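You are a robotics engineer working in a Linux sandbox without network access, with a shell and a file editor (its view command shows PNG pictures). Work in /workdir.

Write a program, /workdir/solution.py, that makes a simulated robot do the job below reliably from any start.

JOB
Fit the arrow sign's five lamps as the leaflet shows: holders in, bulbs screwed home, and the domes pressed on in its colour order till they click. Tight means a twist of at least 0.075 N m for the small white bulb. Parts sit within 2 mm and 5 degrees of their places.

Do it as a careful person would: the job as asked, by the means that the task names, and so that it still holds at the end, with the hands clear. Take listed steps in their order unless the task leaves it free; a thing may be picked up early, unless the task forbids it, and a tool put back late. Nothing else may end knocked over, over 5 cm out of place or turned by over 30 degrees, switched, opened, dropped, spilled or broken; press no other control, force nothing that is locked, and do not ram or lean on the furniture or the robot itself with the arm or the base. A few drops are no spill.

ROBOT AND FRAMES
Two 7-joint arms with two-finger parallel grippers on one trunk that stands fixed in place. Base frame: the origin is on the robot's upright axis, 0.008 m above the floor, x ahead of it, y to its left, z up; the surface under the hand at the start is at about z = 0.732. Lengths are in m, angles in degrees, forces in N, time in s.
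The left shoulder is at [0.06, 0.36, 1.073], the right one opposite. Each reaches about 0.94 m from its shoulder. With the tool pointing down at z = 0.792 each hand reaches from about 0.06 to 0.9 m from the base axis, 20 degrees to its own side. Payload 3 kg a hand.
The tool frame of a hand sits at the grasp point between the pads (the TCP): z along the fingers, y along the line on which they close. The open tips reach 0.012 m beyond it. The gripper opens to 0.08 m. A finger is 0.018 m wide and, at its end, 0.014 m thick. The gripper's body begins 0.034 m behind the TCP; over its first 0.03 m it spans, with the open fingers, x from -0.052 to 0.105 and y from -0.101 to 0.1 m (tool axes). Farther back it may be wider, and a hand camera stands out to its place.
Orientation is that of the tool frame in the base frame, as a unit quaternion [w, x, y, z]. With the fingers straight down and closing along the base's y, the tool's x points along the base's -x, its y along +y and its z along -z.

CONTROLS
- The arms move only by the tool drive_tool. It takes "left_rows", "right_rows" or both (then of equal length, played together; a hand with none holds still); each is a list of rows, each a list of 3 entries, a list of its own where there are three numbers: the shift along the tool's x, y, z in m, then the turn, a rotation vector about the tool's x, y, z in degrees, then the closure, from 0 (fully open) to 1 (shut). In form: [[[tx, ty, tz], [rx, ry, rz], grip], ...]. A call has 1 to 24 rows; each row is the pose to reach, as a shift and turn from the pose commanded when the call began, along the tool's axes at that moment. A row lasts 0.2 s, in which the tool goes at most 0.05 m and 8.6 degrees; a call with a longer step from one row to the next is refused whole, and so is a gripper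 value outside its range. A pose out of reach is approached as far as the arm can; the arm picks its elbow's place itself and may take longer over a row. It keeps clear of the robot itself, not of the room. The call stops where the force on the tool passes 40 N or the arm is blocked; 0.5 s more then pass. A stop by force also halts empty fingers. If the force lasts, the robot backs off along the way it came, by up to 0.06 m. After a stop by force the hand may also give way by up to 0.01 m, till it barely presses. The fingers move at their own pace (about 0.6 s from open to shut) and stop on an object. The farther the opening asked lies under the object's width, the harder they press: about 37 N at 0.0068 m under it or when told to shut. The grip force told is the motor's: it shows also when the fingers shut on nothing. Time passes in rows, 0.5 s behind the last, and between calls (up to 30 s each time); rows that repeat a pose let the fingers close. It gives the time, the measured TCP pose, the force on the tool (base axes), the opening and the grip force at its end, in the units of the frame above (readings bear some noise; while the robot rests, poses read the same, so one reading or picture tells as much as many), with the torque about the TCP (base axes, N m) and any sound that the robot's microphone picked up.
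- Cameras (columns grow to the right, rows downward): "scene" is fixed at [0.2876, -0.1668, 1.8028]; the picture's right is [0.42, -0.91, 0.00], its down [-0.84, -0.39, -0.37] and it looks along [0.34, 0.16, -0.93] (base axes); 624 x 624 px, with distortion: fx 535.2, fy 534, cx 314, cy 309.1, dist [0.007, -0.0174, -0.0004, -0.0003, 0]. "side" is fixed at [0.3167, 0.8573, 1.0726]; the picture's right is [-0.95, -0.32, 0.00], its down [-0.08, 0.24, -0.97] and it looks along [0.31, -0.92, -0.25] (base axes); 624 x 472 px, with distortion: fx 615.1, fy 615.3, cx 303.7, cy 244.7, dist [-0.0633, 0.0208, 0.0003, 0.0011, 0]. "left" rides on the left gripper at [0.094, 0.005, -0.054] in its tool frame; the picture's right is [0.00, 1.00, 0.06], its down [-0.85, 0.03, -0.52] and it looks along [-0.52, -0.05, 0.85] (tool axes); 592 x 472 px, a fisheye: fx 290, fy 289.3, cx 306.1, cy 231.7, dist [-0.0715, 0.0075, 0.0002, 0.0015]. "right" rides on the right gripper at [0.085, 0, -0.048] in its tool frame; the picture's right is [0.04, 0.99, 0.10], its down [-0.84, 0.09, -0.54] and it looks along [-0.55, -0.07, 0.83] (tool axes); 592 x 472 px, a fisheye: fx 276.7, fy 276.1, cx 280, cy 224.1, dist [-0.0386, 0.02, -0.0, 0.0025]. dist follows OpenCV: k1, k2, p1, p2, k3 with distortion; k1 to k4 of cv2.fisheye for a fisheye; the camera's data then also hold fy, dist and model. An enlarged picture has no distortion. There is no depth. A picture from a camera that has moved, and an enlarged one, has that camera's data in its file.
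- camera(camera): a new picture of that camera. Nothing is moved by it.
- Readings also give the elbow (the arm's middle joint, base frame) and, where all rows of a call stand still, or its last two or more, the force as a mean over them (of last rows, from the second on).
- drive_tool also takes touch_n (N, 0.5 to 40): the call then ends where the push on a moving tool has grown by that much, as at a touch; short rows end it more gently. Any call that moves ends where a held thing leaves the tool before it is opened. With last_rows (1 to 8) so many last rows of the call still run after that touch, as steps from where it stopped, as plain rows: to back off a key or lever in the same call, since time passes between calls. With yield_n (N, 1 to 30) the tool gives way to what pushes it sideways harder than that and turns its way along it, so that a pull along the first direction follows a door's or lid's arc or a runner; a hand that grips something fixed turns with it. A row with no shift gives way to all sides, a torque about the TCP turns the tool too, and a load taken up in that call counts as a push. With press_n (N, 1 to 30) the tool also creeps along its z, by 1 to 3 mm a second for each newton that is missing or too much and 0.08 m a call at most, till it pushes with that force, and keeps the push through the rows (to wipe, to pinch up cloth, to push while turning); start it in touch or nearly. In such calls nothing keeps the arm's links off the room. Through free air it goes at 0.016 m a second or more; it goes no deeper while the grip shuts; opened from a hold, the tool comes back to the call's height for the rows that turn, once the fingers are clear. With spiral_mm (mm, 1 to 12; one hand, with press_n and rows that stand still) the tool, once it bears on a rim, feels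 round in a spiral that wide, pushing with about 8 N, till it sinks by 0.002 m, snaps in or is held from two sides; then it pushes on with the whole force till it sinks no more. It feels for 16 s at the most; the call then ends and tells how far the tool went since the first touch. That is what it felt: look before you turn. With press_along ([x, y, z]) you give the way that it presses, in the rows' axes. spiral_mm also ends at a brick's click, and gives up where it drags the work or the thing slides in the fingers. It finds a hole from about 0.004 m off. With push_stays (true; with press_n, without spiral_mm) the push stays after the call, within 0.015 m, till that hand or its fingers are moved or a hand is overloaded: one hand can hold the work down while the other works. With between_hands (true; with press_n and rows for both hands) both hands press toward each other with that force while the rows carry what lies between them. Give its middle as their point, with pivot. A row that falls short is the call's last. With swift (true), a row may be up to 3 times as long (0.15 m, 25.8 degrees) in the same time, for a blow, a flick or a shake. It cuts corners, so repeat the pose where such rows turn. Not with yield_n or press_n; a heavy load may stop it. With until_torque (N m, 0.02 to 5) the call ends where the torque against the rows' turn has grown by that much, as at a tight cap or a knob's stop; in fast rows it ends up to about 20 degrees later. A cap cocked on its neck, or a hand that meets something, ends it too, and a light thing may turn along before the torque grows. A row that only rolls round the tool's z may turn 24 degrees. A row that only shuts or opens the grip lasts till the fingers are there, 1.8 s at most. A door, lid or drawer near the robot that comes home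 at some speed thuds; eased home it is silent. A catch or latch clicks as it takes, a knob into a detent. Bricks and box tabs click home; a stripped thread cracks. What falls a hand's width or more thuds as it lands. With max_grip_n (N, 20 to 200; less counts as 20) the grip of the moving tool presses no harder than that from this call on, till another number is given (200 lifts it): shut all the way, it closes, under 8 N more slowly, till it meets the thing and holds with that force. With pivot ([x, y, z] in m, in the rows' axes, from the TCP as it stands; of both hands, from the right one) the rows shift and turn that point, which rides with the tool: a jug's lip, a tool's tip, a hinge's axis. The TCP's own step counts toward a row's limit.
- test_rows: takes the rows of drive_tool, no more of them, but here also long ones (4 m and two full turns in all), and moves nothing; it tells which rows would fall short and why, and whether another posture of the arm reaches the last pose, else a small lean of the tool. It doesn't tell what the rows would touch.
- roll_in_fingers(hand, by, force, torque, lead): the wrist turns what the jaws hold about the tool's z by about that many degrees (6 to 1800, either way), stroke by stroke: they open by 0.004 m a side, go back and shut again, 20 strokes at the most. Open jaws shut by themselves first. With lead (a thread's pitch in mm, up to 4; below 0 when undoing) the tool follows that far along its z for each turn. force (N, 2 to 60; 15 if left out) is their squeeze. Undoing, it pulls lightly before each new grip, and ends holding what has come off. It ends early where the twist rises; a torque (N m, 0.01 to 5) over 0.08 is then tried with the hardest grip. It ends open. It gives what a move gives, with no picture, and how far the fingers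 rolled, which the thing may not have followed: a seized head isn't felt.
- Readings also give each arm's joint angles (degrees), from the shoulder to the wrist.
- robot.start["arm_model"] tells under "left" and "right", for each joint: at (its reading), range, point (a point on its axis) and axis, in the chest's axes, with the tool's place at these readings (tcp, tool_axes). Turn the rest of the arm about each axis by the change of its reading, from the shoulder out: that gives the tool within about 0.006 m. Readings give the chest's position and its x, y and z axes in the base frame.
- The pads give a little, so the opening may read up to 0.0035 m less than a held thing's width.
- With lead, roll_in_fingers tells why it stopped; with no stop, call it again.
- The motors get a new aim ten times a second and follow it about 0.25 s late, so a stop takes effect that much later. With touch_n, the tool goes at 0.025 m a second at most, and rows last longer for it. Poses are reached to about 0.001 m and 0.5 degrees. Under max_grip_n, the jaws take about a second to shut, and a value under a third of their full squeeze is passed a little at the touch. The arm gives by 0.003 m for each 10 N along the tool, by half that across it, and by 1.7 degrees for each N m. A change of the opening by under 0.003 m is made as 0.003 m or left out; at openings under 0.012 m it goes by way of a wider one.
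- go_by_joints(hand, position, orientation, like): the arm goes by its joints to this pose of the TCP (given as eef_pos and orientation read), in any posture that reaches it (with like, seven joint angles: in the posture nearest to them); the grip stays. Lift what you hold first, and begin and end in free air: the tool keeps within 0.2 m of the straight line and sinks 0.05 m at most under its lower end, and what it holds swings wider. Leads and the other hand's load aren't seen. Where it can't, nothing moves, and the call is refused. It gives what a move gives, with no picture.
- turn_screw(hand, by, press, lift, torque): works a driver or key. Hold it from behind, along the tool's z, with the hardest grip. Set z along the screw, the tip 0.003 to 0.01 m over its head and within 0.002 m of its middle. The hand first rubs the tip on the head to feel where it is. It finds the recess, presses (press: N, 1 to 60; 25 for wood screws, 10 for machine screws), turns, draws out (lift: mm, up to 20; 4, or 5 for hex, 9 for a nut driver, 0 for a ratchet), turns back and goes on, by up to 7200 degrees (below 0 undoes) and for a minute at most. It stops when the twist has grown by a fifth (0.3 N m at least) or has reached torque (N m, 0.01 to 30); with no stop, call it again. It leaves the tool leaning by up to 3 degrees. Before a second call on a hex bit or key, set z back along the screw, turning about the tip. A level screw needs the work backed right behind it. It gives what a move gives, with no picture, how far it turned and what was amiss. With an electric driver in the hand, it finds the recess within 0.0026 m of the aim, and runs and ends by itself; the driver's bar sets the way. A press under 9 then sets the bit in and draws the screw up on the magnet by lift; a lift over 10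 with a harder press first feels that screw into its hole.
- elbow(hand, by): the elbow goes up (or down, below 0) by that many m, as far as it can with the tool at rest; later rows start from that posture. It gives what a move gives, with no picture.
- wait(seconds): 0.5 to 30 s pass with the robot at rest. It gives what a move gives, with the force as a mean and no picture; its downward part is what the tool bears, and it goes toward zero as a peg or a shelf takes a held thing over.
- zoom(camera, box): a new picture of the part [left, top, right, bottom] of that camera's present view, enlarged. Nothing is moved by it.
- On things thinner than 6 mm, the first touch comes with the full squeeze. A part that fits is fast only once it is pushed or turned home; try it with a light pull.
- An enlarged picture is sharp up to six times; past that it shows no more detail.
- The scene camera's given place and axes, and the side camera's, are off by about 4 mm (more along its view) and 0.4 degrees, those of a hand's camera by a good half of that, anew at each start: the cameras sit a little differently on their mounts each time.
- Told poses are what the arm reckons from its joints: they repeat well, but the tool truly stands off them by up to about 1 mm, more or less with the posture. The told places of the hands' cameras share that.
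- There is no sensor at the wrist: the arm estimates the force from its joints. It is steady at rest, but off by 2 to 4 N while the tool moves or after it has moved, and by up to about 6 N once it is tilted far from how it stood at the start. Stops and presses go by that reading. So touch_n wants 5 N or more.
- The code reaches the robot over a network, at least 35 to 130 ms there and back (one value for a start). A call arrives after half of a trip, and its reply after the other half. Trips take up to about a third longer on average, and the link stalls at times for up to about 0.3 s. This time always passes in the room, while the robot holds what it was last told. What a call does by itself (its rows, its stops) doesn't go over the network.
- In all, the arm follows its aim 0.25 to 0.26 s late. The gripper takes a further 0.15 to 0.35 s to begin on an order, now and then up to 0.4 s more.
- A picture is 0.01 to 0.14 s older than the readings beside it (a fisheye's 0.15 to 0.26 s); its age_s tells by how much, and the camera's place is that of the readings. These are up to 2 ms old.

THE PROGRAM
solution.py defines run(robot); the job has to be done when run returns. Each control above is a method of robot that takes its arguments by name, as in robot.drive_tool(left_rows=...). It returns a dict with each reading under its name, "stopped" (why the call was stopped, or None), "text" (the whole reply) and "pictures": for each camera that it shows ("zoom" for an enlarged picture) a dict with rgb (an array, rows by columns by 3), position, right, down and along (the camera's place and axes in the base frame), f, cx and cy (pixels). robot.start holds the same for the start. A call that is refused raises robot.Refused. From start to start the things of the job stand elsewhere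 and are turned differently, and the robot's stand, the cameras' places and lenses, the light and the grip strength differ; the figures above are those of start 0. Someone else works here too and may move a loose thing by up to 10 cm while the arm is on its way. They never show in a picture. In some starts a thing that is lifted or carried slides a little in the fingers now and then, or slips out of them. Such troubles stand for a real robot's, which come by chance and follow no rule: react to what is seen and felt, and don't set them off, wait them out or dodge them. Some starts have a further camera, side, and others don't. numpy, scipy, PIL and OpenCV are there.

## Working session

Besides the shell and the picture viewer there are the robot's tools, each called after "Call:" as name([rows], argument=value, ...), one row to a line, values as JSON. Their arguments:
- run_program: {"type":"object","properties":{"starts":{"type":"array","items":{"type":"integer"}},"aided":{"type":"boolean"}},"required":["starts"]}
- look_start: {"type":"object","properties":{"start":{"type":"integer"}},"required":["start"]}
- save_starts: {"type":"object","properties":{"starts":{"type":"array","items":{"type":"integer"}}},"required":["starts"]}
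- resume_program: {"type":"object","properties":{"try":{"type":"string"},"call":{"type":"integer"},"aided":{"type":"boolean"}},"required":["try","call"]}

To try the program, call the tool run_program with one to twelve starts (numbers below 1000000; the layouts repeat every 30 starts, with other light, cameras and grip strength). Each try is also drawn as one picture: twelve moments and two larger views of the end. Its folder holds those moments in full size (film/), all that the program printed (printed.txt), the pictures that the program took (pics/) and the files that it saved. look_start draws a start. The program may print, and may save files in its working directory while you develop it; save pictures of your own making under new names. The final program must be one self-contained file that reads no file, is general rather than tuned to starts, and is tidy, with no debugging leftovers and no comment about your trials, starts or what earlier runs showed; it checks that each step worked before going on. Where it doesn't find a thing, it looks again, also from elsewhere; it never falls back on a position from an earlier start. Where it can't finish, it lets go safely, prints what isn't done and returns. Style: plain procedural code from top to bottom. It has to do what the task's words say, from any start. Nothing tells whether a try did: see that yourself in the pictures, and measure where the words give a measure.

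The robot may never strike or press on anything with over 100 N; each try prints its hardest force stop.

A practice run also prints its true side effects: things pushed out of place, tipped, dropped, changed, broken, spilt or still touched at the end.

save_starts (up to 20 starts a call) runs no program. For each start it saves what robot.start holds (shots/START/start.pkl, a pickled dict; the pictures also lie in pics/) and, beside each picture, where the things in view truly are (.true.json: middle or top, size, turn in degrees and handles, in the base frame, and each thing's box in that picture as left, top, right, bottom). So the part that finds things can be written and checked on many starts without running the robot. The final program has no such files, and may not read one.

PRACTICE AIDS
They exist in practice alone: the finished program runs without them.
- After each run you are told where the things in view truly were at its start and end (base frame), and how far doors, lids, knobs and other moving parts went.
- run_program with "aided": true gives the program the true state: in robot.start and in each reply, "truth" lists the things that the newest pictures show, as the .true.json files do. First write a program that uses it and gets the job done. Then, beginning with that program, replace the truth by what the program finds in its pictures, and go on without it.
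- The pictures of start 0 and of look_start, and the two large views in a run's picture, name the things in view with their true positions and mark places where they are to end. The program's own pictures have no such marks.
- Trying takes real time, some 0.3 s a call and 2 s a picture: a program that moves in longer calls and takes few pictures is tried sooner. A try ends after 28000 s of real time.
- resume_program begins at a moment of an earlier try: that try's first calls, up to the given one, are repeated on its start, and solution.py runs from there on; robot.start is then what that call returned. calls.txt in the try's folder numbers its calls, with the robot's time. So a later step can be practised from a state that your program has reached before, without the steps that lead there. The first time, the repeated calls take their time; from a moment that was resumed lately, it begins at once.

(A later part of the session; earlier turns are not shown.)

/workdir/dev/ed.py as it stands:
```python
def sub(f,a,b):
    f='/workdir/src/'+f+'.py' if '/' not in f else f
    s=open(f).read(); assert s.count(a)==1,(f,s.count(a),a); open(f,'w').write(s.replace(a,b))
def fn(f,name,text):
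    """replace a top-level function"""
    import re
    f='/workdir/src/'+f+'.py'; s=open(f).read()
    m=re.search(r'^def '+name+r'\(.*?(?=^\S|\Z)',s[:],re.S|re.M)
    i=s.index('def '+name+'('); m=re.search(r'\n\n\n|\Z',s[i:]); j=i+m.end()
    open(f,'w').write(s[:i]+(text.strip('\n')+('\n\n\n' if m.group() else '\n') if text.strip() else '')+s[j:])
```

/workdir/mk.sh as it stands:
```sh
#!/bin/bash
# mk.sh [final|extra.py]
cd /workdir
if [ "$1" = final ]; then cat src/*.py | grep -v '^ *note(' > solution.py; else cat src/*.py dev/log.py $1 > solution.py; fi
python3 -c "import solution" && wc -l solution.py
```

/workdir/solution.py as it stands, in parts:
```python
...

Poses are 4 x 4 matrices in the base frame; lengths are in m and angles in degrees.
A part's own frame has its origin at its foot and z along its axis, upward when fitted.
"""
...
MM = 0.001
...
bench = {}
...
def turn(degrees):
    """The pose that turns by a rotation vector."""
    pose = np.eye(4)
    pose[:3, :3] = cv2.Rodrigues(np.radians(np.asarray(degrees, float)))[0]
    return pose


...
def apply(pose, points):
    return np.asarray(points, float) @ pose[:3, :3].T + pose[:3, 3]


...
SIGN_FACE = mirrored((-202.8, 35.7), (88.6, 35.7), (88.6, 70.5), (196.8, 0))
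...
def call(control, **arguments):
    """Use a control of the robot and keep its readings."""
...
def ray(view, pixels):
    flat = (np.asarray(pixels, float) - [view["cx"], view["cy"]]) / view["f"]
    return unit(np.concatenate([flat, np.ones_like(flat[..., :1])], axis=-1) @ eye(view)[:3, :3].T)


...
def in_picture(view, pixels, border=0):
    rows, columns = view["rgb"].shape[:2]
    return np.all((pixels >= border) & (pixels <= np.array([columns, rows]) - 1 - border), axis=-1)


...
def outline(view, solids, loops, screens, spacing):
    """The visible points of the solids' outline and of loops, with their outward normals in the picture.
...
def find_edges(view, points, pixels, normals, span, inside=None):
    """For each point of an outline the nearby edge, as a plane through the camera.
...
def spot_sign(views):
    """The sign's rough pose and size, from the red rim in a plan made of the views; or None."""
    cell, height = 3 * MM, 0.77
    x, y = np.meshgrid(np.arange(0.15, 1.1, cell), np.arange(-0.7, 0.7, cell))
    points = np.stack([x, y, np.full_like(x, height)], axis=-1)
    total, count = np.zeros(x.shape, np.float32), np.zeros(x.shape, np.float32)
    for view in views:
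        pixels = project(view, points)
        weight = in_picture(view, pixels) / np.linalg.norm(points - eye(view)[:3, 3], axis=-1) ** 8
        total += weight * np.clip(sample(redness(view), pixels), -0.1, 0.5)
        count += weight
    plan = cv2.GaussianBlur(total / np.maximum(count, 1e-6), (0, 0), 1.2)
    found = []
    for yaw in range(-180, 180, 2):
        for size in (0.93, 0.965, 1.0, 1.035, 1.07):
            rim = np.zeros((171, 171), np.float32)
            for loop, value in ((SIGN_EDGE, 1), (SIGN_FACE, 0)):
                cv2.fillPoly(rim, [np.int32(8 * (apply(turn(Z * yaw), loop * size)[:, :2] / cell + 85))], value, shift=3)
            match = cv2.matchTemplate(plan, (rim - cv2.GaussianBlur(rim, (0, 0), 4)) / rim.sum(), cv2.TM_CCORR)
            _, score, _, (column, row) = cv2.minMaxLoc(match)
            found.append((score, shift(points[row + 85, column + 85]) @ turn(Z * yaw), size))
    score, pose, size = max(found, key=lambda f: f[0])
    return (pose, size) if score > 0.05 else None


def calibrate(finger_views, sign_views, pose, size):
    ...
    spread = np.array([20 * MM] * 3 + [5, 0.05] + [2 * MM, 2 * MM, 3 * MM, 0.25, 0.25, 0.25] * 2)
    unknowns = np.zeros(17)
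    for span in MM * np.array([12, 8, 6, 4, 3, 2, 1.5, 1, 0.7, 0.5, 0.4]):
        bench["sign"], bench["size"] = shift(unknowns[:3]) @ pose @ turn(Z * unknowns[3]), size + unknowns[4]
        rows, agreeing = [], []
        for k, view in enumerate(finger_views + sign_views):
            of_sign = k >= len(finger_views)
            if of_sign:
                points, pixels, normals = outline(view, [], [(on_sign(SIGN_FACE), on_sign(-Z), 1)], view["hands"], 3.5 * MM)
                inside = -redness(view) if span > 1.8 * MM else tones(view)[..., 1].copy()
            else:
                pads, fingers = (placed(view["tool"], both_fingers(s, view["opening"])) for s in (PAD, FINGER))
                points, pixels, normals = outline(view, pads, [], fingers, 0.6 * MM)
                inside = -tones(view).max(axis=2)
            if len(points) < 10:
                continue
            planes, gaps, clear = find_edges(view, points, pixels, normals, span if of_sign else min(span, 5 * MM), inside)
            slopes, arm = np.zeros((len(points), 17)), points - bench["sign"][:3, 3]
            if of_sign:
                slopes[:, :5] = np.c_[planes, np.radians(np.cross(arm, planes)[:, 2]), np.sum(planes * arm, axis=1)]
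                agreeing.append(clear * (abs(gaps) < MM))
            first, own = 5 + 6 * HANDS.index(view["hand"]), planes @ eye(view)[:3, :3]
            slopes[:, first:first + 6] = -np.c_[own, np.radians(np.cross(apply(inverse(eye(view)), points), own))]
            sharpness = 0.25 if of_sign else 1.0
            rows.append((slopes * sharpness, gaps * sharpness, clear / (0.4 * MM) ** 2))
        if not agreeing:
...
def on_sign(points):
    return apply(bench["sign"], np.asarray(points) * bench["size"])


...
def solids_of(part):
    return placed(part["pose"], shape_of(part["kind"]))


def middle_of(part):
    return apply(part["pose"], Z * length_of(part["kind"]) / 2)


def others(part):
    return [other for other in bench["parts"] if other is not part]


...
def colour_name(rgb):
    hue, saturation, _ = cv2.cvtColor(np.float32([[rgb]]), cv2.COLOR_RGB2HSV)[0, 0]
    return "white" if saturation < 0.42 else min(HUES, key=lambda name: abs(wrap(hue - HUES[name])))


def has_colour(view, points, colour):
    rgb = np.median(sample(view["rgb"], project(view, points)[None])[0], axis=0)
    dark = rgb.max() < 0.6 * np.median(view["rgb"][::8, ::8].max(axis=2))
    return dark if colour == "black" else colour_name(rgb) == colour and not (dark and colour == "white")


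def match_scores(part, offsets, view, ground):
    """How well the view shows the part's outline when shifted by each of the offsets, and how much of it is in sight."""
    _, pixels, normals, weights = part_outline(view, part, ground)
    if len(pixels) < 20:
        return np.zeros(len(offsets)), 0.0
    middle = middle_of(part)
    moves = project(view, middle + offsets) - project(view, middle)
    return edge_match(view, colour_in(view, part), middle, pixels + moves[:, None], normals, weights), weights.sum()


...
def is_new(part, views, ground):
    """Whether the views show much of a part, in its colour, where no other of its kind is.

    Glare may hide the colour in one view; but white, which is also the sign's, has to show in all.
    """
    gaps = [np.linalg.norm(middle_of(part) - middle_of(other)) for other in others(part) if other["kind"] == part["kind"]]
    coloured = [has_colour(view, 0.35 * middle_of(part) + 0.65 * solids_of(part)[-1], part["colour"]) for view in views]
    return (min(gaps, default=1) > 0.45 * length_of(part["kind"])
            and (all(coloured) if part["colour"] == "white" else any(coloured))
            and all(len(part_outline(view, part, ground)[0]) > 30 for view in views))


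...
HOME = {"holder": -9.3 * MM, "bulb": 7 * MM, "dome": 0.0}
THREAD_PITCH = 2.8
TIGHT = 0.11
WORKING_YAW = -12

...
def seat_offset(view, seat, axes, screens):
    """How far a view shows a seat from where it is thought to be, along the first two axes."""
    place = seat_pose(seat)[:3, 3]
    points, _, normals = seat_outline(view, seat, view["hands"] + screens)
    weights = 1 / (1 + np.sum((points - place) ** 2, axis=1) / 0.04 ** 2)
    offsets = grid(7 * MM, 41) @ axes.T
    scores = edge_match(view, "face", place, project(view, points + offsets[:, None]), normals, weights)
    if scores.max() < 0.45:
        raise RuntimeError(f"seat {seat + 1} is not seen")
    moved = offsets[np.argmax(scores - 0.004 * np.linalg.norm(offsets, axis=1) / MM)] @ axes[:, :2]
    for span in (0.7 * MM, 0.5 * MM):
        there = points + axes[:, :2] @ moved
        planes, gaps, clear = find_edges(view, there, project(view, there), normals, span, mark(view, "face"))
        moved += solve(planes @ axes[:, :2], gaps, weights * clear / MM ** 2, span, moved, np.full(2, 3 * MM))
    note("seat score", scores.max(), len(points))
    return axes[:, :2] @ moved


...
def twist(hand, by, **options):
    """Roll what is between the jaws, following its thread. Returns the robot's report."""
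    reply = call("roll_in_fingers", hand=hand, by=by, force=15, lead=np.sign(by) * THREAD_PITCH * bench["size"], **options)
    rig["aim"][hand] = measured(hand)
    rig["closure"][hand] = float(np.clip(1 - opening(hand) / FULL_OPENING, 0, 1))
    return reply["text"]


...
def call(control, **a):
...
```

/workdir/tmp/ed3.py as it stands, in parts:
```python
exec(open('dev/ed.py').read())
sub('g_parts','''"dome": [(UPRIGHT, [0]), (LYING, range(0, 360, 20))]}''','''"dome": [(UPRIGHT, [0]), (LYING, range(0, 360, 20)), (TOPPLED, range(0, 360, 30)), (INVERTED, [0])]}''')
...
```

View /workdir/tmp/a.png

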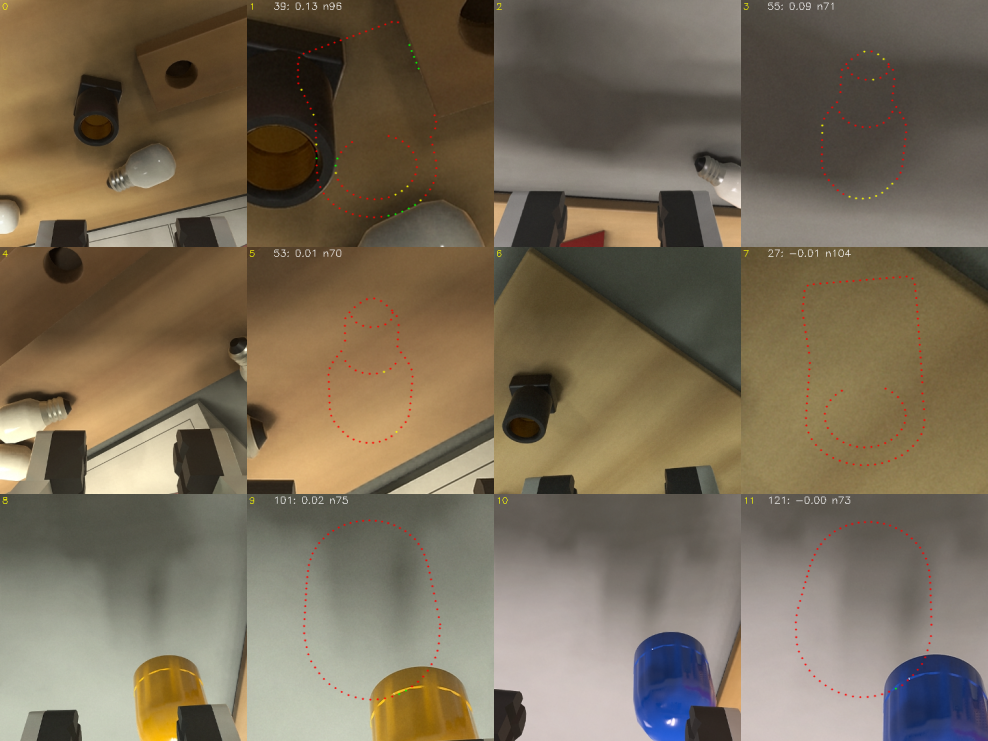

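```bash
cd /workdir && for s in 109 110; do grep -B9 -A9 "not where" runs/030_start$s/moves.txt | sed 's/ q=\[[^]]*\]//' | cut -c1-140 | grep -v 'recover\|look_on'; echo; done
```

```text
[403] t=923.6 r  p=[0.4206, 0.0027, 0.8052] F=[-0.1, -0.4, 0.9] w=0.0457 g=29.5
[404] t=926.6 r {'touch_n': 6} p=[0.4209, 0.0029, 0.7745] F=[0.0, 0.0, 3.9] w=0.0457 g=29.9
[405] t=927.5 r {'max_grip_n': 20} p=[0.4209, 0.003, 0.7745] F=[0.0, -0.2, 4.0] w=0.0558 g=0.1
[406] t=929.6 r  p=[0.4212, 0.0029, 0.8751] F=[-0.3, -1.6, -0.2] w=0.0558 g=0.1
#406 p100 come_down left yellow head 0.0 at [420.9   3.  775. ] w 44.64 55.64 yaw -89.87 [-0. -0.  0.]
[407] t=932.8 r  p=[0.5392, -0.4178, 0.9602] F=[0.1, -0.1, 1.2] w=0.0558 g=0.0
[408] t=935.8 l  p=[0.4209, 0.0021, 0.8904] F=[-0.7, -0.2, 0.3] w=0.0321 g=0.1
[410] t=938.2 l  p=[0.4204, 0.0026, 0.8351] F=[-0.4, -0.9, 1.6] w=0.0321 g=0.1
#411 p102 forget come_down yellow [420.4   3.3 768.1] 
#411 p102 !! come_down RuntimeError('the yellow dome is not where it was')
[412] t=940.5 l  p=[0.4206, 0.0028, 0.8753] F=[-1.9, -0.7, 0.7] w=0.0321 g=0.0
[413] t=942.2 r  p=[0.5398, -0.4174, 1.0001] F=[-0.6, -0.6, 2.5] w=0.0558 g=0.0
[414] t=945.1 l  p=[0.4457, -0.0038, 0.9617] F=[-1.1, -0.6, -0.9] w=0.0321 g=0.0
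#415 p103 come_down left yellow head 0.0 at [450.8 -81.6 774.9] w 44.64 55.64 yaw -96.01 [ 0.  0. -0.]
[416] t=947.2 r  p=[0.5395, -0.5014, 0.9608] F=[-0.1, -0.4, 2.6] w=0.0558 g=0.1
[417] t=950.3 l  p=[0.45, -0.0809, 0.8896] F=[-1.0, -0.4, -0.2] w=0.0321 g=0.0
[419] t=952.8 l  p=[0.4512, -0.0827, 0.8352] F=[-1.5, -0.3, 2.0] w=0.0321 g=0.1

[497] t=1153.2 r  p=[0.4444, 0.0009, 0.7982] F=[1.2, -1.6, -1.0] w=0.0466 g=32.5
[498] t=1156.2 r {'touch_n': 6} p=[0.4445, 0.0008, 0.7683] F=[-0.6, -1.8, 1.0] w=0.0466 g=32.9
[499] t=1157.4 r {'max_grip_n': 20} p=[0.4446, 0.0009, 0.7684] F=[-1.6, -1.8, 0.9] w=0.0564 g=0.0
[500] t=1159.4 r  p=[0.4442, 0.0011, 0.8679] F=[1.2, 0.1, -0.1] w=0.0564 g=0.0
#500 p120 come_down left blue head 0.0 at [444.5   0.9 768.3] w 45.43 56.43 yaw -89.64 [ 0.1 -0.1  0. ]
[501] t=1162.6 r  p=[0.5401, -0.4194, 0.9536] F=[0.1, 2.2, -0.2] w=0.0564 g=0.1
[502] t=1165.8 l  p=[0.4438, 0.0007, 0.8816] F=[0.4, 1.2, -0.2] w=0.0559 g=0.0
[504] t=1168.3 l  p=[0.4425, 0.0017, 0.8263] F=[-1.5, 0.2, 0.6] w=0.0559 g=0.1
#505 p122 forget come_down blue [443.4   1.6 760.9] 
#505 p122 !! come_down RuntimeError('the blue dome is not where it was')
[506] t=1170.8 l  p=[0.4425, 0.0017, 0.8677] F=[-1.4, -0.7, -0.4] w=0.0559 g=0.1
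[507] t=1172.8 r  p=[0.5404, -0.4189, 0.9935] F=[0.5, 0.8, -1.5] w=0.0564 g=0.1
[508] t=1175.8 l  p=[0.4676, -0.0094, 0.9518] F=[-0.6, 0.1, -0.5] w=0.0559 g=0.1
#509 p123 come_down left blue head 0.0 at [479.7 -47.6 767.7] w 45.43 56.43 yaw -91.38 [-0.  0.  0.]
[510] t=1179.3 l  p=[0.4794, -0.0475, 0.8821] F=[-0.6, -1.2, 0.8] w=0.0559 g=0.1
[512] t=1181.9 l  p=[0.4797, -0.0479, 0.8274] F=[0.0, -0.6, 0.5] w=0.0559 g=0.0
#513 p125 forget come_down blue [479.8 -47.8 760.8] 
```

```bash
cd /workdir && cat > tmp/e1.py <<'E'
exec(open('dev/ed.py').read())
sub('l_fit','''    weights = 1 / (1 + np.sum((points - place) ** 2, axis=1) / 0.04 ** 2)
''','''    if len(points) < 20:
        raise RuntimeError(f"seat {seat + 1} is hidden")
    weights = 1 / (1 + np.sum((points - place) ** 2, axis=1) / 0.04 ** 2)
''')
sub('a_head','''
Poses are 4 x 4''','''
The hands' cameras find the sign and the parts, by fitting their outlines, and read the leaflet.
Each part is then picked up, passed to the other hand if it has to be turned, lined up over its
seat, fastened by feel and looked at once more. The job itself is at the end of the file.

Poses are 4 x 4''')
E
python3 tmp/e1.py; ./mk.sh final; python3 - <<'E'
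import ast,re,collections
s=open('solution.py').read(); t=ast.parse(s)
used=collections.Counter(n.id for n in ast.walk(t) if isinstance(n,ast.Name) and isinstance(n.ctx,ast.Load))
for n in t.body:
    names=[n.name] if isinstance(n,(ast.FunctionDef,ast.ClassDef)) else [m.id for tg in getattr(n,'targets',[]) for m in ast.walk(tg) if isinstance(m,ast.Name)]
    for x in names:
        if not used[x]: print('unused',x)
    if isinstance(n,ast.FunctionDef):
        st={m.id for m in ast.walk(n) if isinstance(m,ast.Name) and isinstance(m.ctx,ast.Store)}|{a.arg for a in n.args.args}; ld={m.id for m in ast.walk(n) if isinstance(m,ast.Name) and isinstance(m.ctx,ast.Load)}
        if st-ld-{'_'}: print(n.name,st-ld-{'_'})
print('triple blank',len(re.findall(r'\n\n\n\n',s)),'tight defs',re.findall(r'[^\n]\n\n?(?:def|class) (\w+)',re.sub(r'@lru.*\n','',s)))
for k,l in enumerate(s.split('\n')):
    if len(l)>125: print(k+1,l)
print(re.findall(r'.*(?:open\(|pickle|truth|note\(|trial|debug).*',s))
E
```

```text
1786 solution.py
unused run
triple blank 0 tight defs ['unit', 'call', 'View', 'hull_of', 'redness', 'arrow_on_leaflet', 'look_from', 'take']
814     peaks = (excess == cv2.dilate(excess, np.ones((9, 9)))) & (excess > (0.1 if colour == "white" else 0.22)) & in_picture(view, pixels, 10)
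886     known = [solid for part in bench["parts"] for solid in solids_of(part) if part["seat"] is None or part["colour"] == colour]
957                 found = [colour_name(np.median(page[mask], axis=0)) for mask in masks], ray(view, pixels[masks[2]].mean(axis=0))
[]
```

```bash
cd /workdir && cat > tmp/e1.py <<'E'
exec(open('dev/ed.py').read())
sub('g_parts','''    peaks = (excess == cv2.dilate(excess, np.ones((9, 9)))) & (excess > (0.1 if colour == "white" else 0.22)) & in_picture(view, pixels, 10)
''','''    peaks = (excess == cv2.dilate(excess, np.ones((9, 9)))) & in_picture(view, pixels, 10)
    peaks &= excess > (0.1 if colour == "white" else 0.22)
''')
sub('g_parts','''    known = [solid for part in bench["parts"] for solid in solids_of(part) if part["seat"] is None or part["colour"] == colour]
''','''    known = [solid for part in bench["parts"] if part["seat"] is None or part["colour"] == colour
             for solid in solids_of(part)]
''')
sub('h_leaflet','''                found = [colour_name(np.median(page[mask], axis=0)) for mask in masks], ray(view, pixels[masks[2]].mean(axis=0))
''','''                colours = [colour_name(np.median(page[mask], axis=0)) for mask in masks]
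                found = colours, ray(view, pixels[masks[2]].mean(axis=0))
''')
sub('f_sign','''                cv2.fillPoly(rim, [np.int32(8 * (apply(turn(Z * yaw), loop * size)[:, :2] / cell + 85))], value, shift=3)
''','''                corners = apply(turn(Z * yaw), loop * size)[:, :2] / cell + 85
                cv2.fillPoly(rim, [np.int32(8 * corners)], value, shift=3)
''')
sub('f_sign','''                points, pixels, normals = outline(view, [], [(on_sign(SIGN_FACE), on_sign(-Z), 1)], view["hands"], 3.5 * MM)
''','''                face = (on_sign(SIGN_FACE), on_sign(-Z), 1)
                points, pixels, normals = outline(view, [], [face], view["hands"], 3.5 * MM)
''')
sub('f_sign','''            planes, gaps, clear = find_edges(view, points, pixels, normals, span if of_sign else min(span, 5 * MM), inside)
''','''            reach = span if of_sign else min(span, 5 * MM)
            planes, gaps, clear = find_edges(view, points, pixels, normals, reach, inside)
''')
sub('g_parts','''    gaps = [np.linalg.norm(middle_of(part) - middle_of(other)) for other in others(part) if other["kind"] == part["kind"]]
    coloured = [has_colour(view, 0.35 * middle_of(part) + 0.65''','''    middle = middle_of(part)
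    gaps = [np.linalg.norm(middle - middle_of(other)) for other in others(part) if other["kind"] == part["kind"]]
    coloured = [has_colour(view, 0.35 * middle + 0.65''')
sub('g_parts','''"""How well the view shows the part's outline when shifted by each of the offsets, and how much of it is in sight."""''','''"""How well the view shows the part's outline shifted by each offset, and how much of it is in sight."""''')
sub('l_fit','''    reply = call("roll_in_fingers", hand=hand, by=by, force=15, lead=np.sign(by) * THREAD_PITCH * bench["size"], **options)
''','''    lead = np.sign(by) * THREAD_PITCH * bench["size"]
    reply = call("roll_in_fingers", hand=hand, by=by, force=15, lead=lead, **options)
''')
sub('l_fit','THREAD_PITCH = 2.8\nTIGHT = 0.11\n','THREAD_PITCH = 2.8  # mm\nTIGHT = 0.11  # N m, safely over the 0.075 that the job asks for\n')
E
python3 tmp/e1.py; ./mk.sh final; awk 'length>120{print FILENAME": "FNR}' solution.py; cp -r src bak/src_031; cp solution.py bak/final_031.py; md5sum solution.py
```

```text
1794 solution.py
solution.py: 867
solution.py: 928
solution.py: 1039
solution.py: 1178
solution.py: 1645
a1207c51fca429667319dd89eed9a11a  solution.py
```

Call:
run_program(starts=[114,115,116,117,118,119,3001,50006,71713,820022])

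```text
start 114: the program ran to its end; ended at 1344 s after 607 calls; force stops 0; side effects: none; picture: runs/031_start114/film.png
truly, at the start (base frame, m): black lamp holder middle [0.616, 0.176, 0.756], turned 33.0 degrees; black lamp holder middle [0.576, 0.165, 0.756], turned -55.0 degrees; black lamp holder middle [0.651, 0.104, 0.756], turned -87.0 degrees; black lamp holder middle [0.727, 0.23, 0.742], turned 145.0 degrees; black lamp holder middle [0.798, -0.4, 0.756], turned 148.0 degrees; small white bulb middle [0.784, 0.18, 0.751], turned 147.0 degrees; yellow lamp dome middle [0.683, -0.554, 0.769], turned 15.0 degrees; small white bulb middle [0.835, 0.047, 0.751], turned -12.0 degrees; red lamp dome middle [0.789, -0.175, 0.769], turned 50.0 degrees; small white bulb middle [0.793, -0.089, 0.751], turned 87.0 degrees; blue lamp dome middle [0.761, -0.329, 0.769], turned -24.0 degrees; small white bulb middle [0.725, -0.114, 0.751], turned 92.0 degrees; yellow lamp dome middle [0.615, -0.45, 0.769], turned 155.0 degrees; small white bulb middle [0.718, -0.211, 0.751], turned 147.0 degrees; green lamp dome middle [0.576, -0.547, 0.769], turned -43.0 degrees; green t-shirt middle [0.586, -0.739, 0.763], its own corners (two of the hem, then the upper outer ends) [[0.507, -0.742, 0.733], [0.579, -0.735, 0.733], [0.632, -0.839, 0.733], [0.533, -0.661, 0.733]], the middle of its top edge [0.669, -0.764, 0.736], 21% lying open
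truly, at the end (base frame, m): black lamp holder middle [0.602, -0.166, 0.768], turned -92.0 degrees; black lamp holder middle [0.604, -0.091, 0.768], turned -92.0 degrees; black lamp holder middle [0.607, -0.016, 0.768], turned -2.0 degrees; black lamp holder middle [0.597, -0.316, 0.768], turned -93.0 degrees; black lamp holder middle [0.6, -0.241, 0.768], turned 179.0 degrees; small white bulb middle [0.607, -0.016, 0.791], turned 113.0 degrees; yellow lamp dome middle [0.6, -0.241, 0.79], turned 2.0 degrees; small white bulb middle [0.597, -0.316, 0.791], turned 111.0 degrees; red lamp dome middle [0.604, -0.091, 0.79], turned 33.0 degrees; small white bulb middle [0.6, -0.241, 0.791], turned 110.0 degrees; blue lamp dome middle [0.602, -0.166, 0.79], turned -56.0 degrees; small white bulb middle [0.602, -0.166, 0.791], turned 114.0 degrees; yellow lamp dome middle [0.607, -0.016, 0.79], turned 133.0 degrees; small white bulb middle [0.604, -0.091, 0.791], turned -100.0 degrees; green lamp dome middle [0.597, -0.316, 0.79], turned -53.0 degrees; arrow sign body middle [0.601, -0.189, 0.755], turned -92.0 degrees
Lamp 5: the left hand stopped: stopped in row 12 (left hand): the force on the tool changed by as much as was asked; the commanded pose now lies on the row's line, as far along as the tool got
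All five lamps are fitted.

start 115: the program ran to its end; ended at 1323 s after 609 calls; force stops 0; side effects: none; picture: runs/031_start115/film.png
truly, at the start (base frame, m): black lamp holder middle [0.538, 0.178, 0.759], turned -65.0 degrees; black lamp holder middle [0.584, 0.171, 0.759], turned -30.0 degrees; black lamp holder middle [0.687, 0.149, 0.759], turned 100.0 degrees; black lamp holder middle [0.825, 0.166, 0.759], turned -118.0 degrees; black lamp holder middle [0.77, -0.03, 0.759], turned 154.0 degrees; small white bulb middle [0.783, 0.081, 0.755], turned 10.0 degrees; yellow lamp dome middle [0.726, -0.207, 0.772], turned -53.0 degrees; small white bulb middle [0.807, 0.213, 0.754], turned 81.0 degrees; red lamp dome middle [0.575, -0.535, 0.763], turned 6.0 degrees; small white bulb middle [0.808, -0.198, 0.755], turned 14.0 degrees; blue lamp dome middle [0.528, -0.434, 0.772], turned 135.0 degrees; small white bulb middle [0.777, -0.258, 0.755], turned -168.0 degrees; yellow lamp dome middle [0.7, -0.336, 0.772], turned 12.0 degrees; small white bulb middle [0.801, 0.033, 0.755], turned 122.0 degrees; green lamp dome middle [0.714, -0.471, 0.772], turned 163.0 degrees; arrow sign body middle [0.595, -0.133, 0.759], turned -95.0 degrees
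truly, at the end (base frame, m): black lamp holder middle [0.605, -0.04, 0.771], turned -5.0 degrees; black lamp holder middle [0.612, 0.031, 0.771], turned -6.0 degrees; black lamp holder middle [0.598, -0.111, 0.771], turned 173.0 degrees; black lamp holder middle [0.584, -0.254, 0.771], turned 176.0 degrees; black lamp holder middle [0.59, -0.183, 0.771], turned 85.0 degrees; small white bulb middle [0.598, -0.111, 0.793], turned 77.0 degrees; yellow lamp dome middle [0.612, 0.031, 0.793], turned -92.0 degrees; small white bulb middle [0.605, -0.04, 0.793], turned 103.0 degrees; red lamp dome middle [0.605, -0.04, 0.793], turned -46.0 degrees; small white bulb middle [0.584, -0.254, 0.793], turned 133.0 degrees; blue lamp dome middle [0.598, -0.111, 0.793], turned 107.0 degrees; small white bulb middle [0.59, -0.183, 0.793], turned 78.0 degrees; yellow lamp dome middle [0.591, -0.182, 0.793], turned -32.0 degrees; small white bulb middle [0.612, 0.031, 0.793], turned 78.0 degrees; green lamp dome middle [0.584, -0.254, 0.793], turned 140.0 degrees; green t-shirt middle [0.541, -0.681, 0.769], its own corners (two of the hem, then the upper outer ends) [[0.461, -0.678, 0.738], [0.534, -0.676, 0.738], [0.58, -0.784, 0.737], [0.493, -0.6, 0.737]], the middle of its top edge [0.622, -0.711, 0.741], 21% lying open
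Lamp 1: the black holder is not where it was
All five lamps are fitted.

start 116: the program ran to its end; ended at 1303 s after 591 calls; force stops 0; side effects: none; picture: runs/031_start116/film.png
truly, at the start (base frame, m): black lamp holder middle [0.535, 0.311, 0.75], turned -157.0 degrees; black lamp holder middle [0.579, 0.268, 0.759], turned 60.0 degrees; black lamp holder middle [0.836, 0.16, 0.759], turned -98.0 degrees; black lamp holder middle [0.823, 0.23, 0.759], turned 107.0 degrees; black lamp holder middle [0.724, -0.083, 0.759], turned -106.0 degrees; small white bulb middle [0.738, 0.38, 0.746], turned 67.0 degrees; yellow lamp dome middle [0.8, -0.179, 0.771], turned -137.0 degrees; small white bulb middle [0.792, 0.169, 0.754], turned 15.0 degrees; red lamp dome middle [0.677, -0.504, 0.763], turned -96.0 degrees; small white bulb middle [0.799, 0.083, 0.754], turned 0.0 degrees; blue lamp dome middle [0.788, -0.407, 0.771], turned -68.0 degrees; small white bulb middle [0.775, -0.111, 0.754], turned 151.0 degrees; yellow lamp dome middle [0.579, -0.334, 0.771], turned 60.0 degrees; small white bulb middle [0.812, -0.289, 0.754], turned -164.0 degrees; green lamp dome middle [0.798, -0.006, 0.771], turned 140.0 degrees; arrow sign body middle [0.616, -0.081, 0.758], turned -88.0 degrees
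truly, at the end (base frame, m): black lamp holder middle [0.61, 0.089, 0.77], turned -89.0 degrees; black lamp holder middle [0.613, 0.015, 0.77], turned 92.0 degrees; black lamp holder middle [0.621, -0.205, 0.77], turned -178.0 degrees; black lamp holder middle [0.618, -0.132, 0.77], turned -179.0 degrees; black lamp holder middle [0.616, -0.058, 0.77], turned -176.0 degrees; small white bulb middle [0.613, 0.015, 0.793], turned 75.0 degrees; yellow lamp dome middle [0.618, -0.132, 0.793], turned -173.0 degrees; small white bulb middle [0.61, 0.089, 0.793], turned -22.0 degrees; red lamp dome middle [0.613, 0.015, 0.793], turned -123.0 degrees; small white bulb middle [0.621, -0.205, 0.793], turned -21.0 degrees; blue lamp dome middle [0.616, -0.058, 0.793], turned -96.0 degrees; small white bulb middle [0.616, -0.058, 0.793], turned -13.0 degrees; yellow lamp dome middle [0.611, 0.089, 0.793], turned 30.0 degrees; small white bulb middle [0.618, -0.132, 0.793], turned -21.0 degrees; green lamp dome middle [0.621, -0.205, 0.793], turned 119.0 degrees; green t-shirt middle [0.633, -0.631, 0.767], its own corners (two of the hem, then the upper outer ends) [[0.554, -0.639, 0.736], [0.626, -0.628, 0.736], [0.686, -0.728, 0.736], [0.576, -0.556, 0.736]], the middle of its top edge [0.717, -0.651, 0.74], 21% lying open
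Lamp 5: the black holder is not where it was
All five lamps are fitted.

start 117: the program ran to its end; ended at 1234 s after 526 calls; force stops 0; side effects: none; picture: runs/031_start117/film.png
truly, at the start (base frame, m): black lamp holder middle [0.424, 0.18, 0.759], turned 57.0 degrees; black lamp holder middle [0.526, 0.376, 0.759], turned -1.0 degrees; black lamp holder middle [0.65, 0.393, 0.759], turned 75.0 degrees; black lamp holder middle [0.812, 0.357, 0.768], turned 90.0 degrees; black lamp holder middle [0.783, 0.132, 0.768], turned -158.0 degrees; small white bulb middle [0.718, 0.382, 0.756], turned 159.0 degrees; yellow lamp dome middle [0.624, -0.326, 0.78], turned 45.0 degrees; small white bulb middle [0.787, 0.305, 0.763], turned -28.0 degrees; red lamp dome middle [0.818, -0.23, 0.78], turned 67.0 degrees; small white bulb middle [0.824, 0.222, 0.763], turned 5.0 degrees; blue lamp dome middle [0.77, 0.003, 0.78], turned 52.0 degrees; small white bulb middle [0.75, 0.044, 0.763], turned -51.0 degrees; yellow lamp dome middle [0.787, -0.289, 0.78], turned 167.0 degrees; small white bulb middle [0.784, 0.199, 0.763], turned -62.0 degrees; green lamp dome middle [0.736, -0.397, 0.772], turned 21.0 degrees; arrow sign body middle [0.628, -0.011, 0.767], turned -84.0 degrees
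truly, at the end (base frame, m): black lamp holder middle [0.62, 0.081, 0.779], turned 5.0 degrees; black lamp holder middle [0.627, 0.011, 0.779], turned 4.0 degrees; black lamp holder middle [0.613, 0.152, 0.779], turned 95.0 degrees; black lamp holder middle [0.634, -0.06, 0.779], turned 94.0 degrees; black lamp holder middle [0.641, -0.13, 0.779], turned -173.0 degrees; small white bulb middle [0.627, 0.011, 0.801], turned -132.0 degrees; yellow lamp dome middle [0.613, 0.152, 0.801], turned 7.0 degrees; small white bulb middle [0.613, 0.152, 0.801], turned -109.0 degrees; red lamp dome middle [0.62, 0.081, 0.801], turned 14.0 degrees; small white bulb middle [0.62, 0.081, 0.801], turned -109.0 degrees; blue lamp dome middle [0.627, 0.011, 0.801], turned 122.0 degrees; small white bulb middle [0.641, -0.13, 0.801], turned -100.0 degrees; yellow lamp dome middle [0.634, -0.06, 0.801], turned 120.0 degrees; small white bulb middle [0.634, -0.06, 0.801], turned -109.0 degrees; green lamp dome middle [0.641, -0.13, 0.801], turned 1.0 degrees; green t-shirt middle [0.68, -0.559, 0.777], its own corners (two of the hem, then the upper outer ends) [[0.602, -0.572, 0.746], [0.673, -0.556, 0.746], [0.739, -0.652, 0.746], [0.618, -0.488, 0.746]], the middle of its top edge [0.766, -0.573, 0.75], 21% lying open
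All five lamps are fitted.

start 118: the program ran to its end; ended at 1361 s after 592 calls; force stops 0; side effects: none; picture: runs/031_start118/film.png
truly, at the start (base frame, m): black lamp holder middle [0.479, 0.108, 0.764], turned -163.0 degrees; black lamp holder middle [0.592, 0.297, 0.756], turned 109.0 degrees; black lamp holder middle [0.745, 0.266, 0.764], turned -81.0 degrees; black lamp holder middle [0.706, 0.287, 0.764], turned -13.0 degrees; black lamp holder middle [0.813, -0.05, 0.764], turned -142.0 degrees; small white bulb middle [0.766, 0.192, 0.76], turned -41.0 degrees; yellow lamp dome middle [0.742, -0.164, 0.777], turned 173.0 degrees; small white bulb middle [0.818, 0.167, 0.76], turned 7.0 degrees; red lamp dome middle [0.639, -0.476, 0.777], turned -11.0 degrees; small white bulb middle [0.697, 0.122, 0.77], turned -40.0 degrees; blue lamp dome middle [0.574, -0.442, 0.777], turned 148.0 degrees; small white bulb middle [0.758, 0.069, 0.76], turned 13.0 degrees; yellow lamp dome middle [0.744, -0.223, 0.777], turned 90.0 degrees; small white bulb middle [0.767, 0.016, 0.76], turned 10.0 degrees; green lamp dome middle [0.797, -0.463, 0.777], turned 138.0 degrees; arrow sign body middle [0.612, -0.108, 0.763], turned -83.0 degrees
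truly, at the end (base frame, m): black lamp holder middle [0.61, -0.085, 0.776], turned 98.0 degrees; black lamp holder middle [0.601, -0.01, 0.776], turned -173.0 degrees; black lamp holder middle [0.592, 0.064, 0.776], turned -82.0 degrees; black lamp holder middle [0.618, -0.159, 0.776], turned 8.0 degrees; black lamp holder middle [0.627, -0.233, 0.776], turned -171.0 degrees; small white bulb middle [0.601, -0.01, 0.799], turned 106.0 degrees; yellow lamp dome middle [0.592, 0.064, 0.799], turned 128.0 degrees; small white bulb middle [0.61, -0.085, 0.799], turned 112.0 degrees; red lamp dome middle [0.601, -0.01, 0.799], turned -33.0 degrees; small white bulb middle [0.592, 0.064, 0.799], turned -49.0 degrees; blue lamp dome middle [0.61, -0.085, 0.799], turned 126.0 degrees; small white bulb middle [0.618, -0.159, 0.799], turned -104.0 degrees; yellow lamp dome middle [0.618, -0.159, 0.799], turned 41.0 degrees; small white bulb middle [0.627, -0.233, 0.799], turned 138.0 degrees; green lamp dome middle [0.627, -0.233, 0.799], turned 118.0 degrees; green t-shirt middle [0.676, -0.655, 0.772], its own corners (two of the hem, then the upper outer ends) [[0.598, -0.669, 0.742], [0.669, -0.652, 0.742], [0.737, -0.747, 0.741], [0.613, -0.585, 0.741]], the middle of its top edge [0.762, -0.667, 0.745], 21% lying open
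Lamp 1: the white bulb is not where it was
All five lamps are fitted.

start 119: the program ran to its end; ended at 1267 s after 550 calls; force stops 0; side effects: none; picture: runs/031_start119/film.png
truly, at the start (base frame, m): black lamp holder middle [0.63, 0.31, 0.764], turned -145.0 degrees; black lamp holder middle [0.551, 0.343, 0.764], turned 150.0 degrees; black lamp holder middle [0.72, 0.363, 0.764], turned 154.0 degrees; black lamp holder middle [0.668, 0.374, 0.764], turned -159.0 degrees; black lamp holder middle [0.822, -0.072, 0.764], turned 110.0 degrees; small white bulb middle [0.773, 0.425, 0.751], turned -46.0 degrees; yellow lamp dome middle [0.543, -0.241, 0.776], turned -163.0 degrees; small white bulb middle [0.792, 0.284, 0.759], turned -1.0 degrees; red lamp dome middle [0.758, -0.072, 0.776], turned 68.0 degrees; small white bulb middle [0.81, 0.187, 0.759], turned -76.0 degrees; blue lamp dome middle [0.789, -0.173, 0.776], turned 133.0 degrees; small white bulb middle [0.753, -0.015, 0.759], turned -119.0 degrees; yellow lamp dome middle [0.615, -0.374, 0.773], turned 10.0 degrees; small white bulb middle [0.822, 0.062, 0.759], turned -117.0 degrees; green lamp dome middle [0.76, -0.393, 0.768], turned 12.0 degrees; arrow sign body middle [0.619, 0.011, 0.763], turned -91.0 degrees
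truly, at the end (base frame, m): black lamp holder middle [0.623, 0.177, 0.775], turned -90.0 degrees; black lamp holder middle [0.621, 0.105, 0.775], turned -179.0 degrees; black lamp holder middle [0.621, 0.033, 0.775], turned -179.0 degrees; black lamp holder middle [0.62, -0.04, 0.775], turned -90.0 degrees; black lamp holder middle [0.619, -0.112, 0.775], turned -90.0 degrees; small white bulb middle [0.621, 0.105, 0.797], turned -27.0 degrees; yellow lamp dome middle [0.622, 0.177, 0.797], turned -74.0 degrees; small white bulb middle [0.62, -0.04, 0.797], turned -82.0 degrees; red lamp dome middle [0.622, 0.105, 0.797], turned 10.0 degrees; small white bulb middle [0.623, 0.177, 0.797], turned -113.0 degrees; blue lamp dome middle [0.621, 0.033, 0.797], turned 84.0 degrees; small white bulb middle [0.619, -0.112, 0.797], turned -82.0 degrees; yellow lamp dome middle [0.62, -0.04, 0.797], turned -14.0 degrees; small white bulb middle [0.621, 0.033, 0.797], turned -58.0 degrees; green lamp dome middle [0.619, -0.112, 0.797], turned -16.0 degrees; green t-shirt middle [0.61, -0.54, 0.772], its own corners (two of the hem, then the upper outer ends) [[0.531, -0.544, 0.742], [0.603, -0.536, 0.742], [0.658, -0.639, 0.742], [0.556, -0.462, 0.742]], the middle of its top edge [0.694, -0.563, 0.745], 21% lying open
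All five lamps are fitted.

start 3001: the program ran to its end; ended at 1429 s after 623 calls; force stops 0; side effects: none; picture: runs/031_start3001/film.png
truly, at the start (base frame, m): black lamp holder middle [0.592, 0.272, 0.755], turned -93.0 degrees; black lamp holder middle [0.511, 0.054, 0.741], turned -159.0 degrees; black lamp holder middle [0.846, 0.192, 0.755], turned -77.0 degrees; black lamp holder middle [0.814, 0.286, 0.755], turned -39.0 degrees; black lamp holder middle [0.791, -0.254, 0.755], turned -110.0 degrees; small white bulb middle [0.783, 0.317, 0.741], turned 78.0 degrees; yellow lamp dome middle [0.818, -0.081, 0.768], turned 142.0 degrees; small white bulb middle [0.837, 0.233, 0.75], turned -27.0 degrees; red lamp dome middle [0.685, -0.516, 0.759], turned -45.0 degrees; small white bulb middle [0.828, 0.037, 0.75], turned -74.0 degrees; blue lamp dome middle [0.73, -0.29, 0.768], turned -118.0 degrees; small white bulb middle [0.777, -0.13, 0.75], turned 123.0 degrees; yellow lamp dome middle [0.561, -0.462, 0.764], turned -113.0 degrees; small white bulb middle [0.788, -0.182, 0.75], turned 89.0 degrees; green lamp dome middle [0.718, -0.364, 0.768], turned -82.0 degrees; arrow sign body middle [0.641, -0.072, 0.754], turned -96.0 degrees
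truly, at the end (base frame, m): black lamp holder middle [0.651, 0.025, 0.767], turned -95.0 degrees; black lamp holder middle [0.636, -0.123, 0.767], turned -5.0 degrees; black lamp holder middle [0.628, -0.198, 0.767], turned 176.0 degrees; black lamp holder middle [0.644, -0.049, 0.767], turned -5.0 degrees; black lamp holder middle [0.659, 0.099, 0.767], turned 175.0 degrees; small white bulb middle [0.644, -0.049, 0.789], turned -164.0 degrees; yellow lamp dome middle [0.659, 0.099, 0.789], turned 133.0 degrees; small white bulb middle [0.636, -0.123, 0.789], turned -102.0 degrees; red lamp dome middle [0.651, 0.025, 0.789], turned -67.0 degrees; small white bulb middle [0.628, -0.198, 0.789], turned -134.0 degrees; blue lamp dome middle [0.644, -0.049, 0.789], turned -149.0 degrees; small white bulb middle [0.659, 0.099, 0.789], turned -105.0 degrees; yellow lamp dome middle [0.636, -0.123, 0.789], turned -134.0 degrees; small white bulb middle [0.651, 0.025, 0.789], turned -135.0 degrees; green lamp dome middle [0.628, -0.197, 0.789], turned -126.0 degrees; green t-shirt middle [0.586, -0.619, 0.761], its own corners (two of the hem, then the upper outer ends) [[0.507, -0.617, 0.732], [0.58, -0.615, 0.732], [0.626, -0.723, 0.732], [0.54, -0.538, 0.732]], the middle of its top edge [0.668, -0.651, 0.736], 21% lying open
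All five lamps are fitted.

start 50006: the program ran to its end; ended at 1305 s after 585 calls; force stops 0; side effects: none; picture: runs/031_start50006/film.png
truly, at the start (base frame, m): black lamp holder middle [0.535, 0.311, 0.75], turned -157.0 degrees; black lamp holder middle [0.579, 0.268, 0.759], turned 60.0 degrees; black lamp holder middle [0.836, 0.16, 0.759], turned -98.0 degrees; black lamp holder middle [0.823, 0.23, 0.759], turned 107.0 degrees; black lamp holder middle [0.724, -0.083, 0.759], turned -106.0 degrees; small white bulb middle [0.738, 0.38, 0.746], turned 67.0 degrees; yellow lamp dome middle [0.8, -0.179, 0.771], turned -137.0 degrees; small white bulb middle [0.792, 0.169, 0.754], turned 15.0 degrees; red lamp dome middle [0.677, -0.504, 0.763], turned -96.0 degrees; small white bulb middle [0.799, 0.083, 0.754], turned 0.0 degrees; blue lamp dome middle [0.788, -0.407, 0.771], turned -68.0 degrees; small white bulb middle [0.775, -0.111, 0.754], turned 151.0 degrees; yellow lamp dome middle [0.579, -0.334, 0.771], turned 60.0 degrees; small white bulb middle [0.812, -0.289, 0.754], turned -164.0 degrees; green lamp dome middle [0.798, -0.006, 0.771], turned 140.0 degrees; arrow sign body middle [0.616, -0.081, 0.758], turned -88.0 degrees
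truly, at the end (base frame, m): black lamp holder middle [0.611, 0.089, 0.77], turned -89.0 degrees; black lamp holder middle [0.614, 0.015, 0.77], turned 94.0 degrees; black lamp holder middle [0.621, -0.206, 0.77], turned 92.0 degrees; black lamp holder middle [0.618, -0.132, 0.77], turned -177.0 degrees; black lamp holder middle [0.616, -0.058, 0.77], turned -177.0 degrees; small white bulb middle [0.614, 0.015, 0.793], turned 106.0 degrees; yellow lamp dome middle [0.618, -0.132, 0.793], turned -153.0 degrees; small white bulb middle [0.611, 0.089, 0.793], turned -22.0 degrees; red lamp dome middle [0.614, 0.015, 0.793], turned -125.0 degrees; small white bulb middle [0.621, -0.206, 0.793], turned -20.0 degrees; blue lamp dome middle [0.616, -0.058, 0.793], turned -97.0 degrees; small white bulb middle [0.616, -0.058, 0.793], turned -13.0 degrees; yellow lamp dome middle [0.611, 0.089, 0.793], turned 23.0 degrees; small white bulb middle [0.618, -0.132, 0.793], turned -20.0 degrees; green lamp dome middle [0.621, -0.205, 0.793], turned 122.0 degrees; green t-shirt middle [0.633, -0.631, 0.767], its own corners (two of the hem, then the upper outer ends) [[0.554, -0.639, 0.736], [0.626, -0.628, 0.736], [0.686, -0.728, 0.736], [0.576, -0.556, 0.736]], the middle of its top edge [0.718, -0.651, 0.74], 21% lying open
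All five lamps are fitted.

start 71713: the program ran to its end; ended at 1309 s after 601 calls; force stops 0; side effects: none; picture: runs/031_start71713/film.png
truly, at the start (base frame, m): black lamp holder middle [0.452, 0.136, 0.752], turned -158.0 degrees; black lamp holder middle [0.521, 0.079, 0.76], turned -37.0 degrees; black lamp holder middle [0.695, 0.455, 0.752], turned -153.0 degrees; black lamp holder middle [0.858, 0.26, 0.76], turned -176.0 degrees; black lamp holder middle [0.744, -0.004, 0.76], turned -92.0 degrees; small white bulb middle [0.902, 0.495, 0.747], turned -131.0 degrees; yellow lamp dome middle [0.77, -0.149, 0.772], turned -126.0 degrees; small white bulb middle [0.734, 0.386, 0.755], turned 148.0 degrees; red lamp dome middle [0.462, -0.183, 0.764], turned 44.0 degrees; small white bulb middle [0.79, -0.065, 0.755], turned 34.0 degrees; green lamp dome middle [0.571, -0.34, 0.764], turned 98.0 degrees; small white bulb middle [0.81, 0.262, 0.755], turned -23.0 degrees; yellow lamp dome middle [0.774, 0.075, 0.772], turned 20.0 degrees; small white bulb middle [0.788, 0.128, 0.755], turned 103.0 degrees; blue lamp dome middle [0.561, -0.23, 0.772], turned -62.0 degrees; arrow sign body middle [0.618, 0.061, 0.759], turned -95.0 degrees
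truly, at the end (base frame, m): black lamp holder middle [0.627, 0.153, 0.771], turned 85.0 degrees; black lamp holder middle [0.613, 0.011, 0.771], turned -4.0 degrees; black lamp holder middle [0.633, 0.224, 0.771], turned -94.0 degrees; black lamp holder middle [0.607, -0.06, 0.771], turned 175.0 degrees; black lamp holder middle [0.62, 0.082, 0.771], turned 173.0 degrees; small white bulb middle [0.607, -0.06, 0.793], turned -49.0 degrees; yellow lamp dome middle [0.614, 0.011, 0.793], turned -162.0 degrees; small white bulb middle [0.633, 0.224, 0.793], turned 47.0 degrees; red lamp dome middle [0.627, 0.153, 0.793], turned 98.0 degrees; small white bulb middle [0.62, 0.082, 0.793], turned 44.0 degrees; green lamp dome middle [0.62, 0.082, 0.793], turned 61.0 degrees; small white bulb middle [0.627, 0.153, 0.793], turned 136.0 degrees; yellow lamp dome middle [0.633, 0.224, 0.793], turned 74.0 degrees; small white bulb middle [0.613, 0.011, 0.793], turned 70.0 degrees; blue lamp dome middle [0.607, -0.06, 0.793], turned -121.0 degrees; green t-shirt middle [0.563, -0.487, 0.769], its own corners (two of the hem, then the upper outer ends) [[0.484, -0.484, 0.738], [0.557, -0.482, 0.738], [0.603, -0.589, 0.738], [0.516, -0.405, 0.738]], the middle of its top edge [0.645, -0.517, 0.742], 21% lying open
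All five lamps are fitted.

start 820022: the program ran to its end; ended at 1276 s after 574 calls; force stops 0; side effects: none; picture: runs/031_start820022/film.png
truly, at the start (base frame, m): black lamp holder middle [0.525, 0.318, 0.767], turned -53.0 degrees; black lamp holder middle [0.464, -0.047, 0.758], turned -166.0 degrees; black lamp holder middle [0.675, 0.348, 0.758], turned 47.0 degrees; black lamp holder middle [0.826, 0.18, 0.767], turned -140.0 degrees; black lamp holder middle [0.698, -0.243, 0.767], turned -45.0 degrees; small white bulb middle [0.831, 0.316, 0.758], turned 49.0 degrees; yellow lamp dome middle [0.727, -0.092, 0.78], turned 117.0 degrees; small white bulb middle [0.728, 0.37, 0.754], turned 139.0 degrees; red lamp dome middle [0.434, -0.333, 0.771], turned 162.0 degrees; small white bulb middle [0.779, -0.024, 0.762], turned 164.0 degrees; green lamp dome middle [0.628, -0.457, 0.775], turned 100.0 degrees; small white bulb middle [0.777, 0.07, 0.762], turned -59.0 degrees; yellow lamp dome middle [0.555, -0.4, 0.78], turned 7.0 degrees; small white bulb middle [0.781, -0.126, 0.762], turned -136.0 degrees; blue lamp dome middle [0.769, -0.238, 0.78], turned 19.0 degrees; arrow sign body middle [0.594, -0.05, 0.766], turned -96.0 degrees
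truly, at the end (base frame, m): black lamp holder middle [0.597, -0.027, 0.779], turned -5.0 degrees; black lamp holder middle [0.611, 0.119, 0.779], turned -96.0 degrees; black lamp holder middle [0.604, 0.046, 0.779], turned 84.0 degrees; black lamp holder middle [0.582, -0.173, 0.779], turned -95.0 degrees; black lamp holder middle [0.589, -0.1, 0.779], turned -97.0 degrees; small white bulb middle [0.604, 0.046, 0.801], turned 60.0 degrees; yellow lamp dome middle [0.611, 0.119, 0.801], turned 57.0 degrees; small white bulb middle [0.611, 0.119, 0.801], turned -158.0 degrees; red lamp dome middle [0.604, 0.046, 0.801], turned 138.0 degrees; small white bulb middle [0.582, -0.173, 0.801], turned 90.0 degrees; green lamp dome middle [0.597, -0.027, 0.801], turned 76.0 degrees; small white bulb middle [0.597, -0.027, 0.801], turned 89.0 degrees; yellow lamp dome middle [0.589, -0.1, 0.801], turned -17.0 degrees; small white bulb middle [0.589, -0.1, 0.801], turned 58.0 degrees; blue lamp dome middle [0.582, -0.173, 0.801], turned -2.0 degrees; green t-shirt middle [0.538, -0.598, 0.776], its own corners (two of the hem, then the upper outer ends) [[0.459, -0.594, 0.745], [0.531, -0.593, 0.745], [0.577, -0.7, 0.744], [0.491, -0.516, 0.744]], the middle of its top edge [0.619, -0.628, 0.748], 21% lying open
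Lamp 1: the black holder is not where it was
All five lamps are fitted.
```

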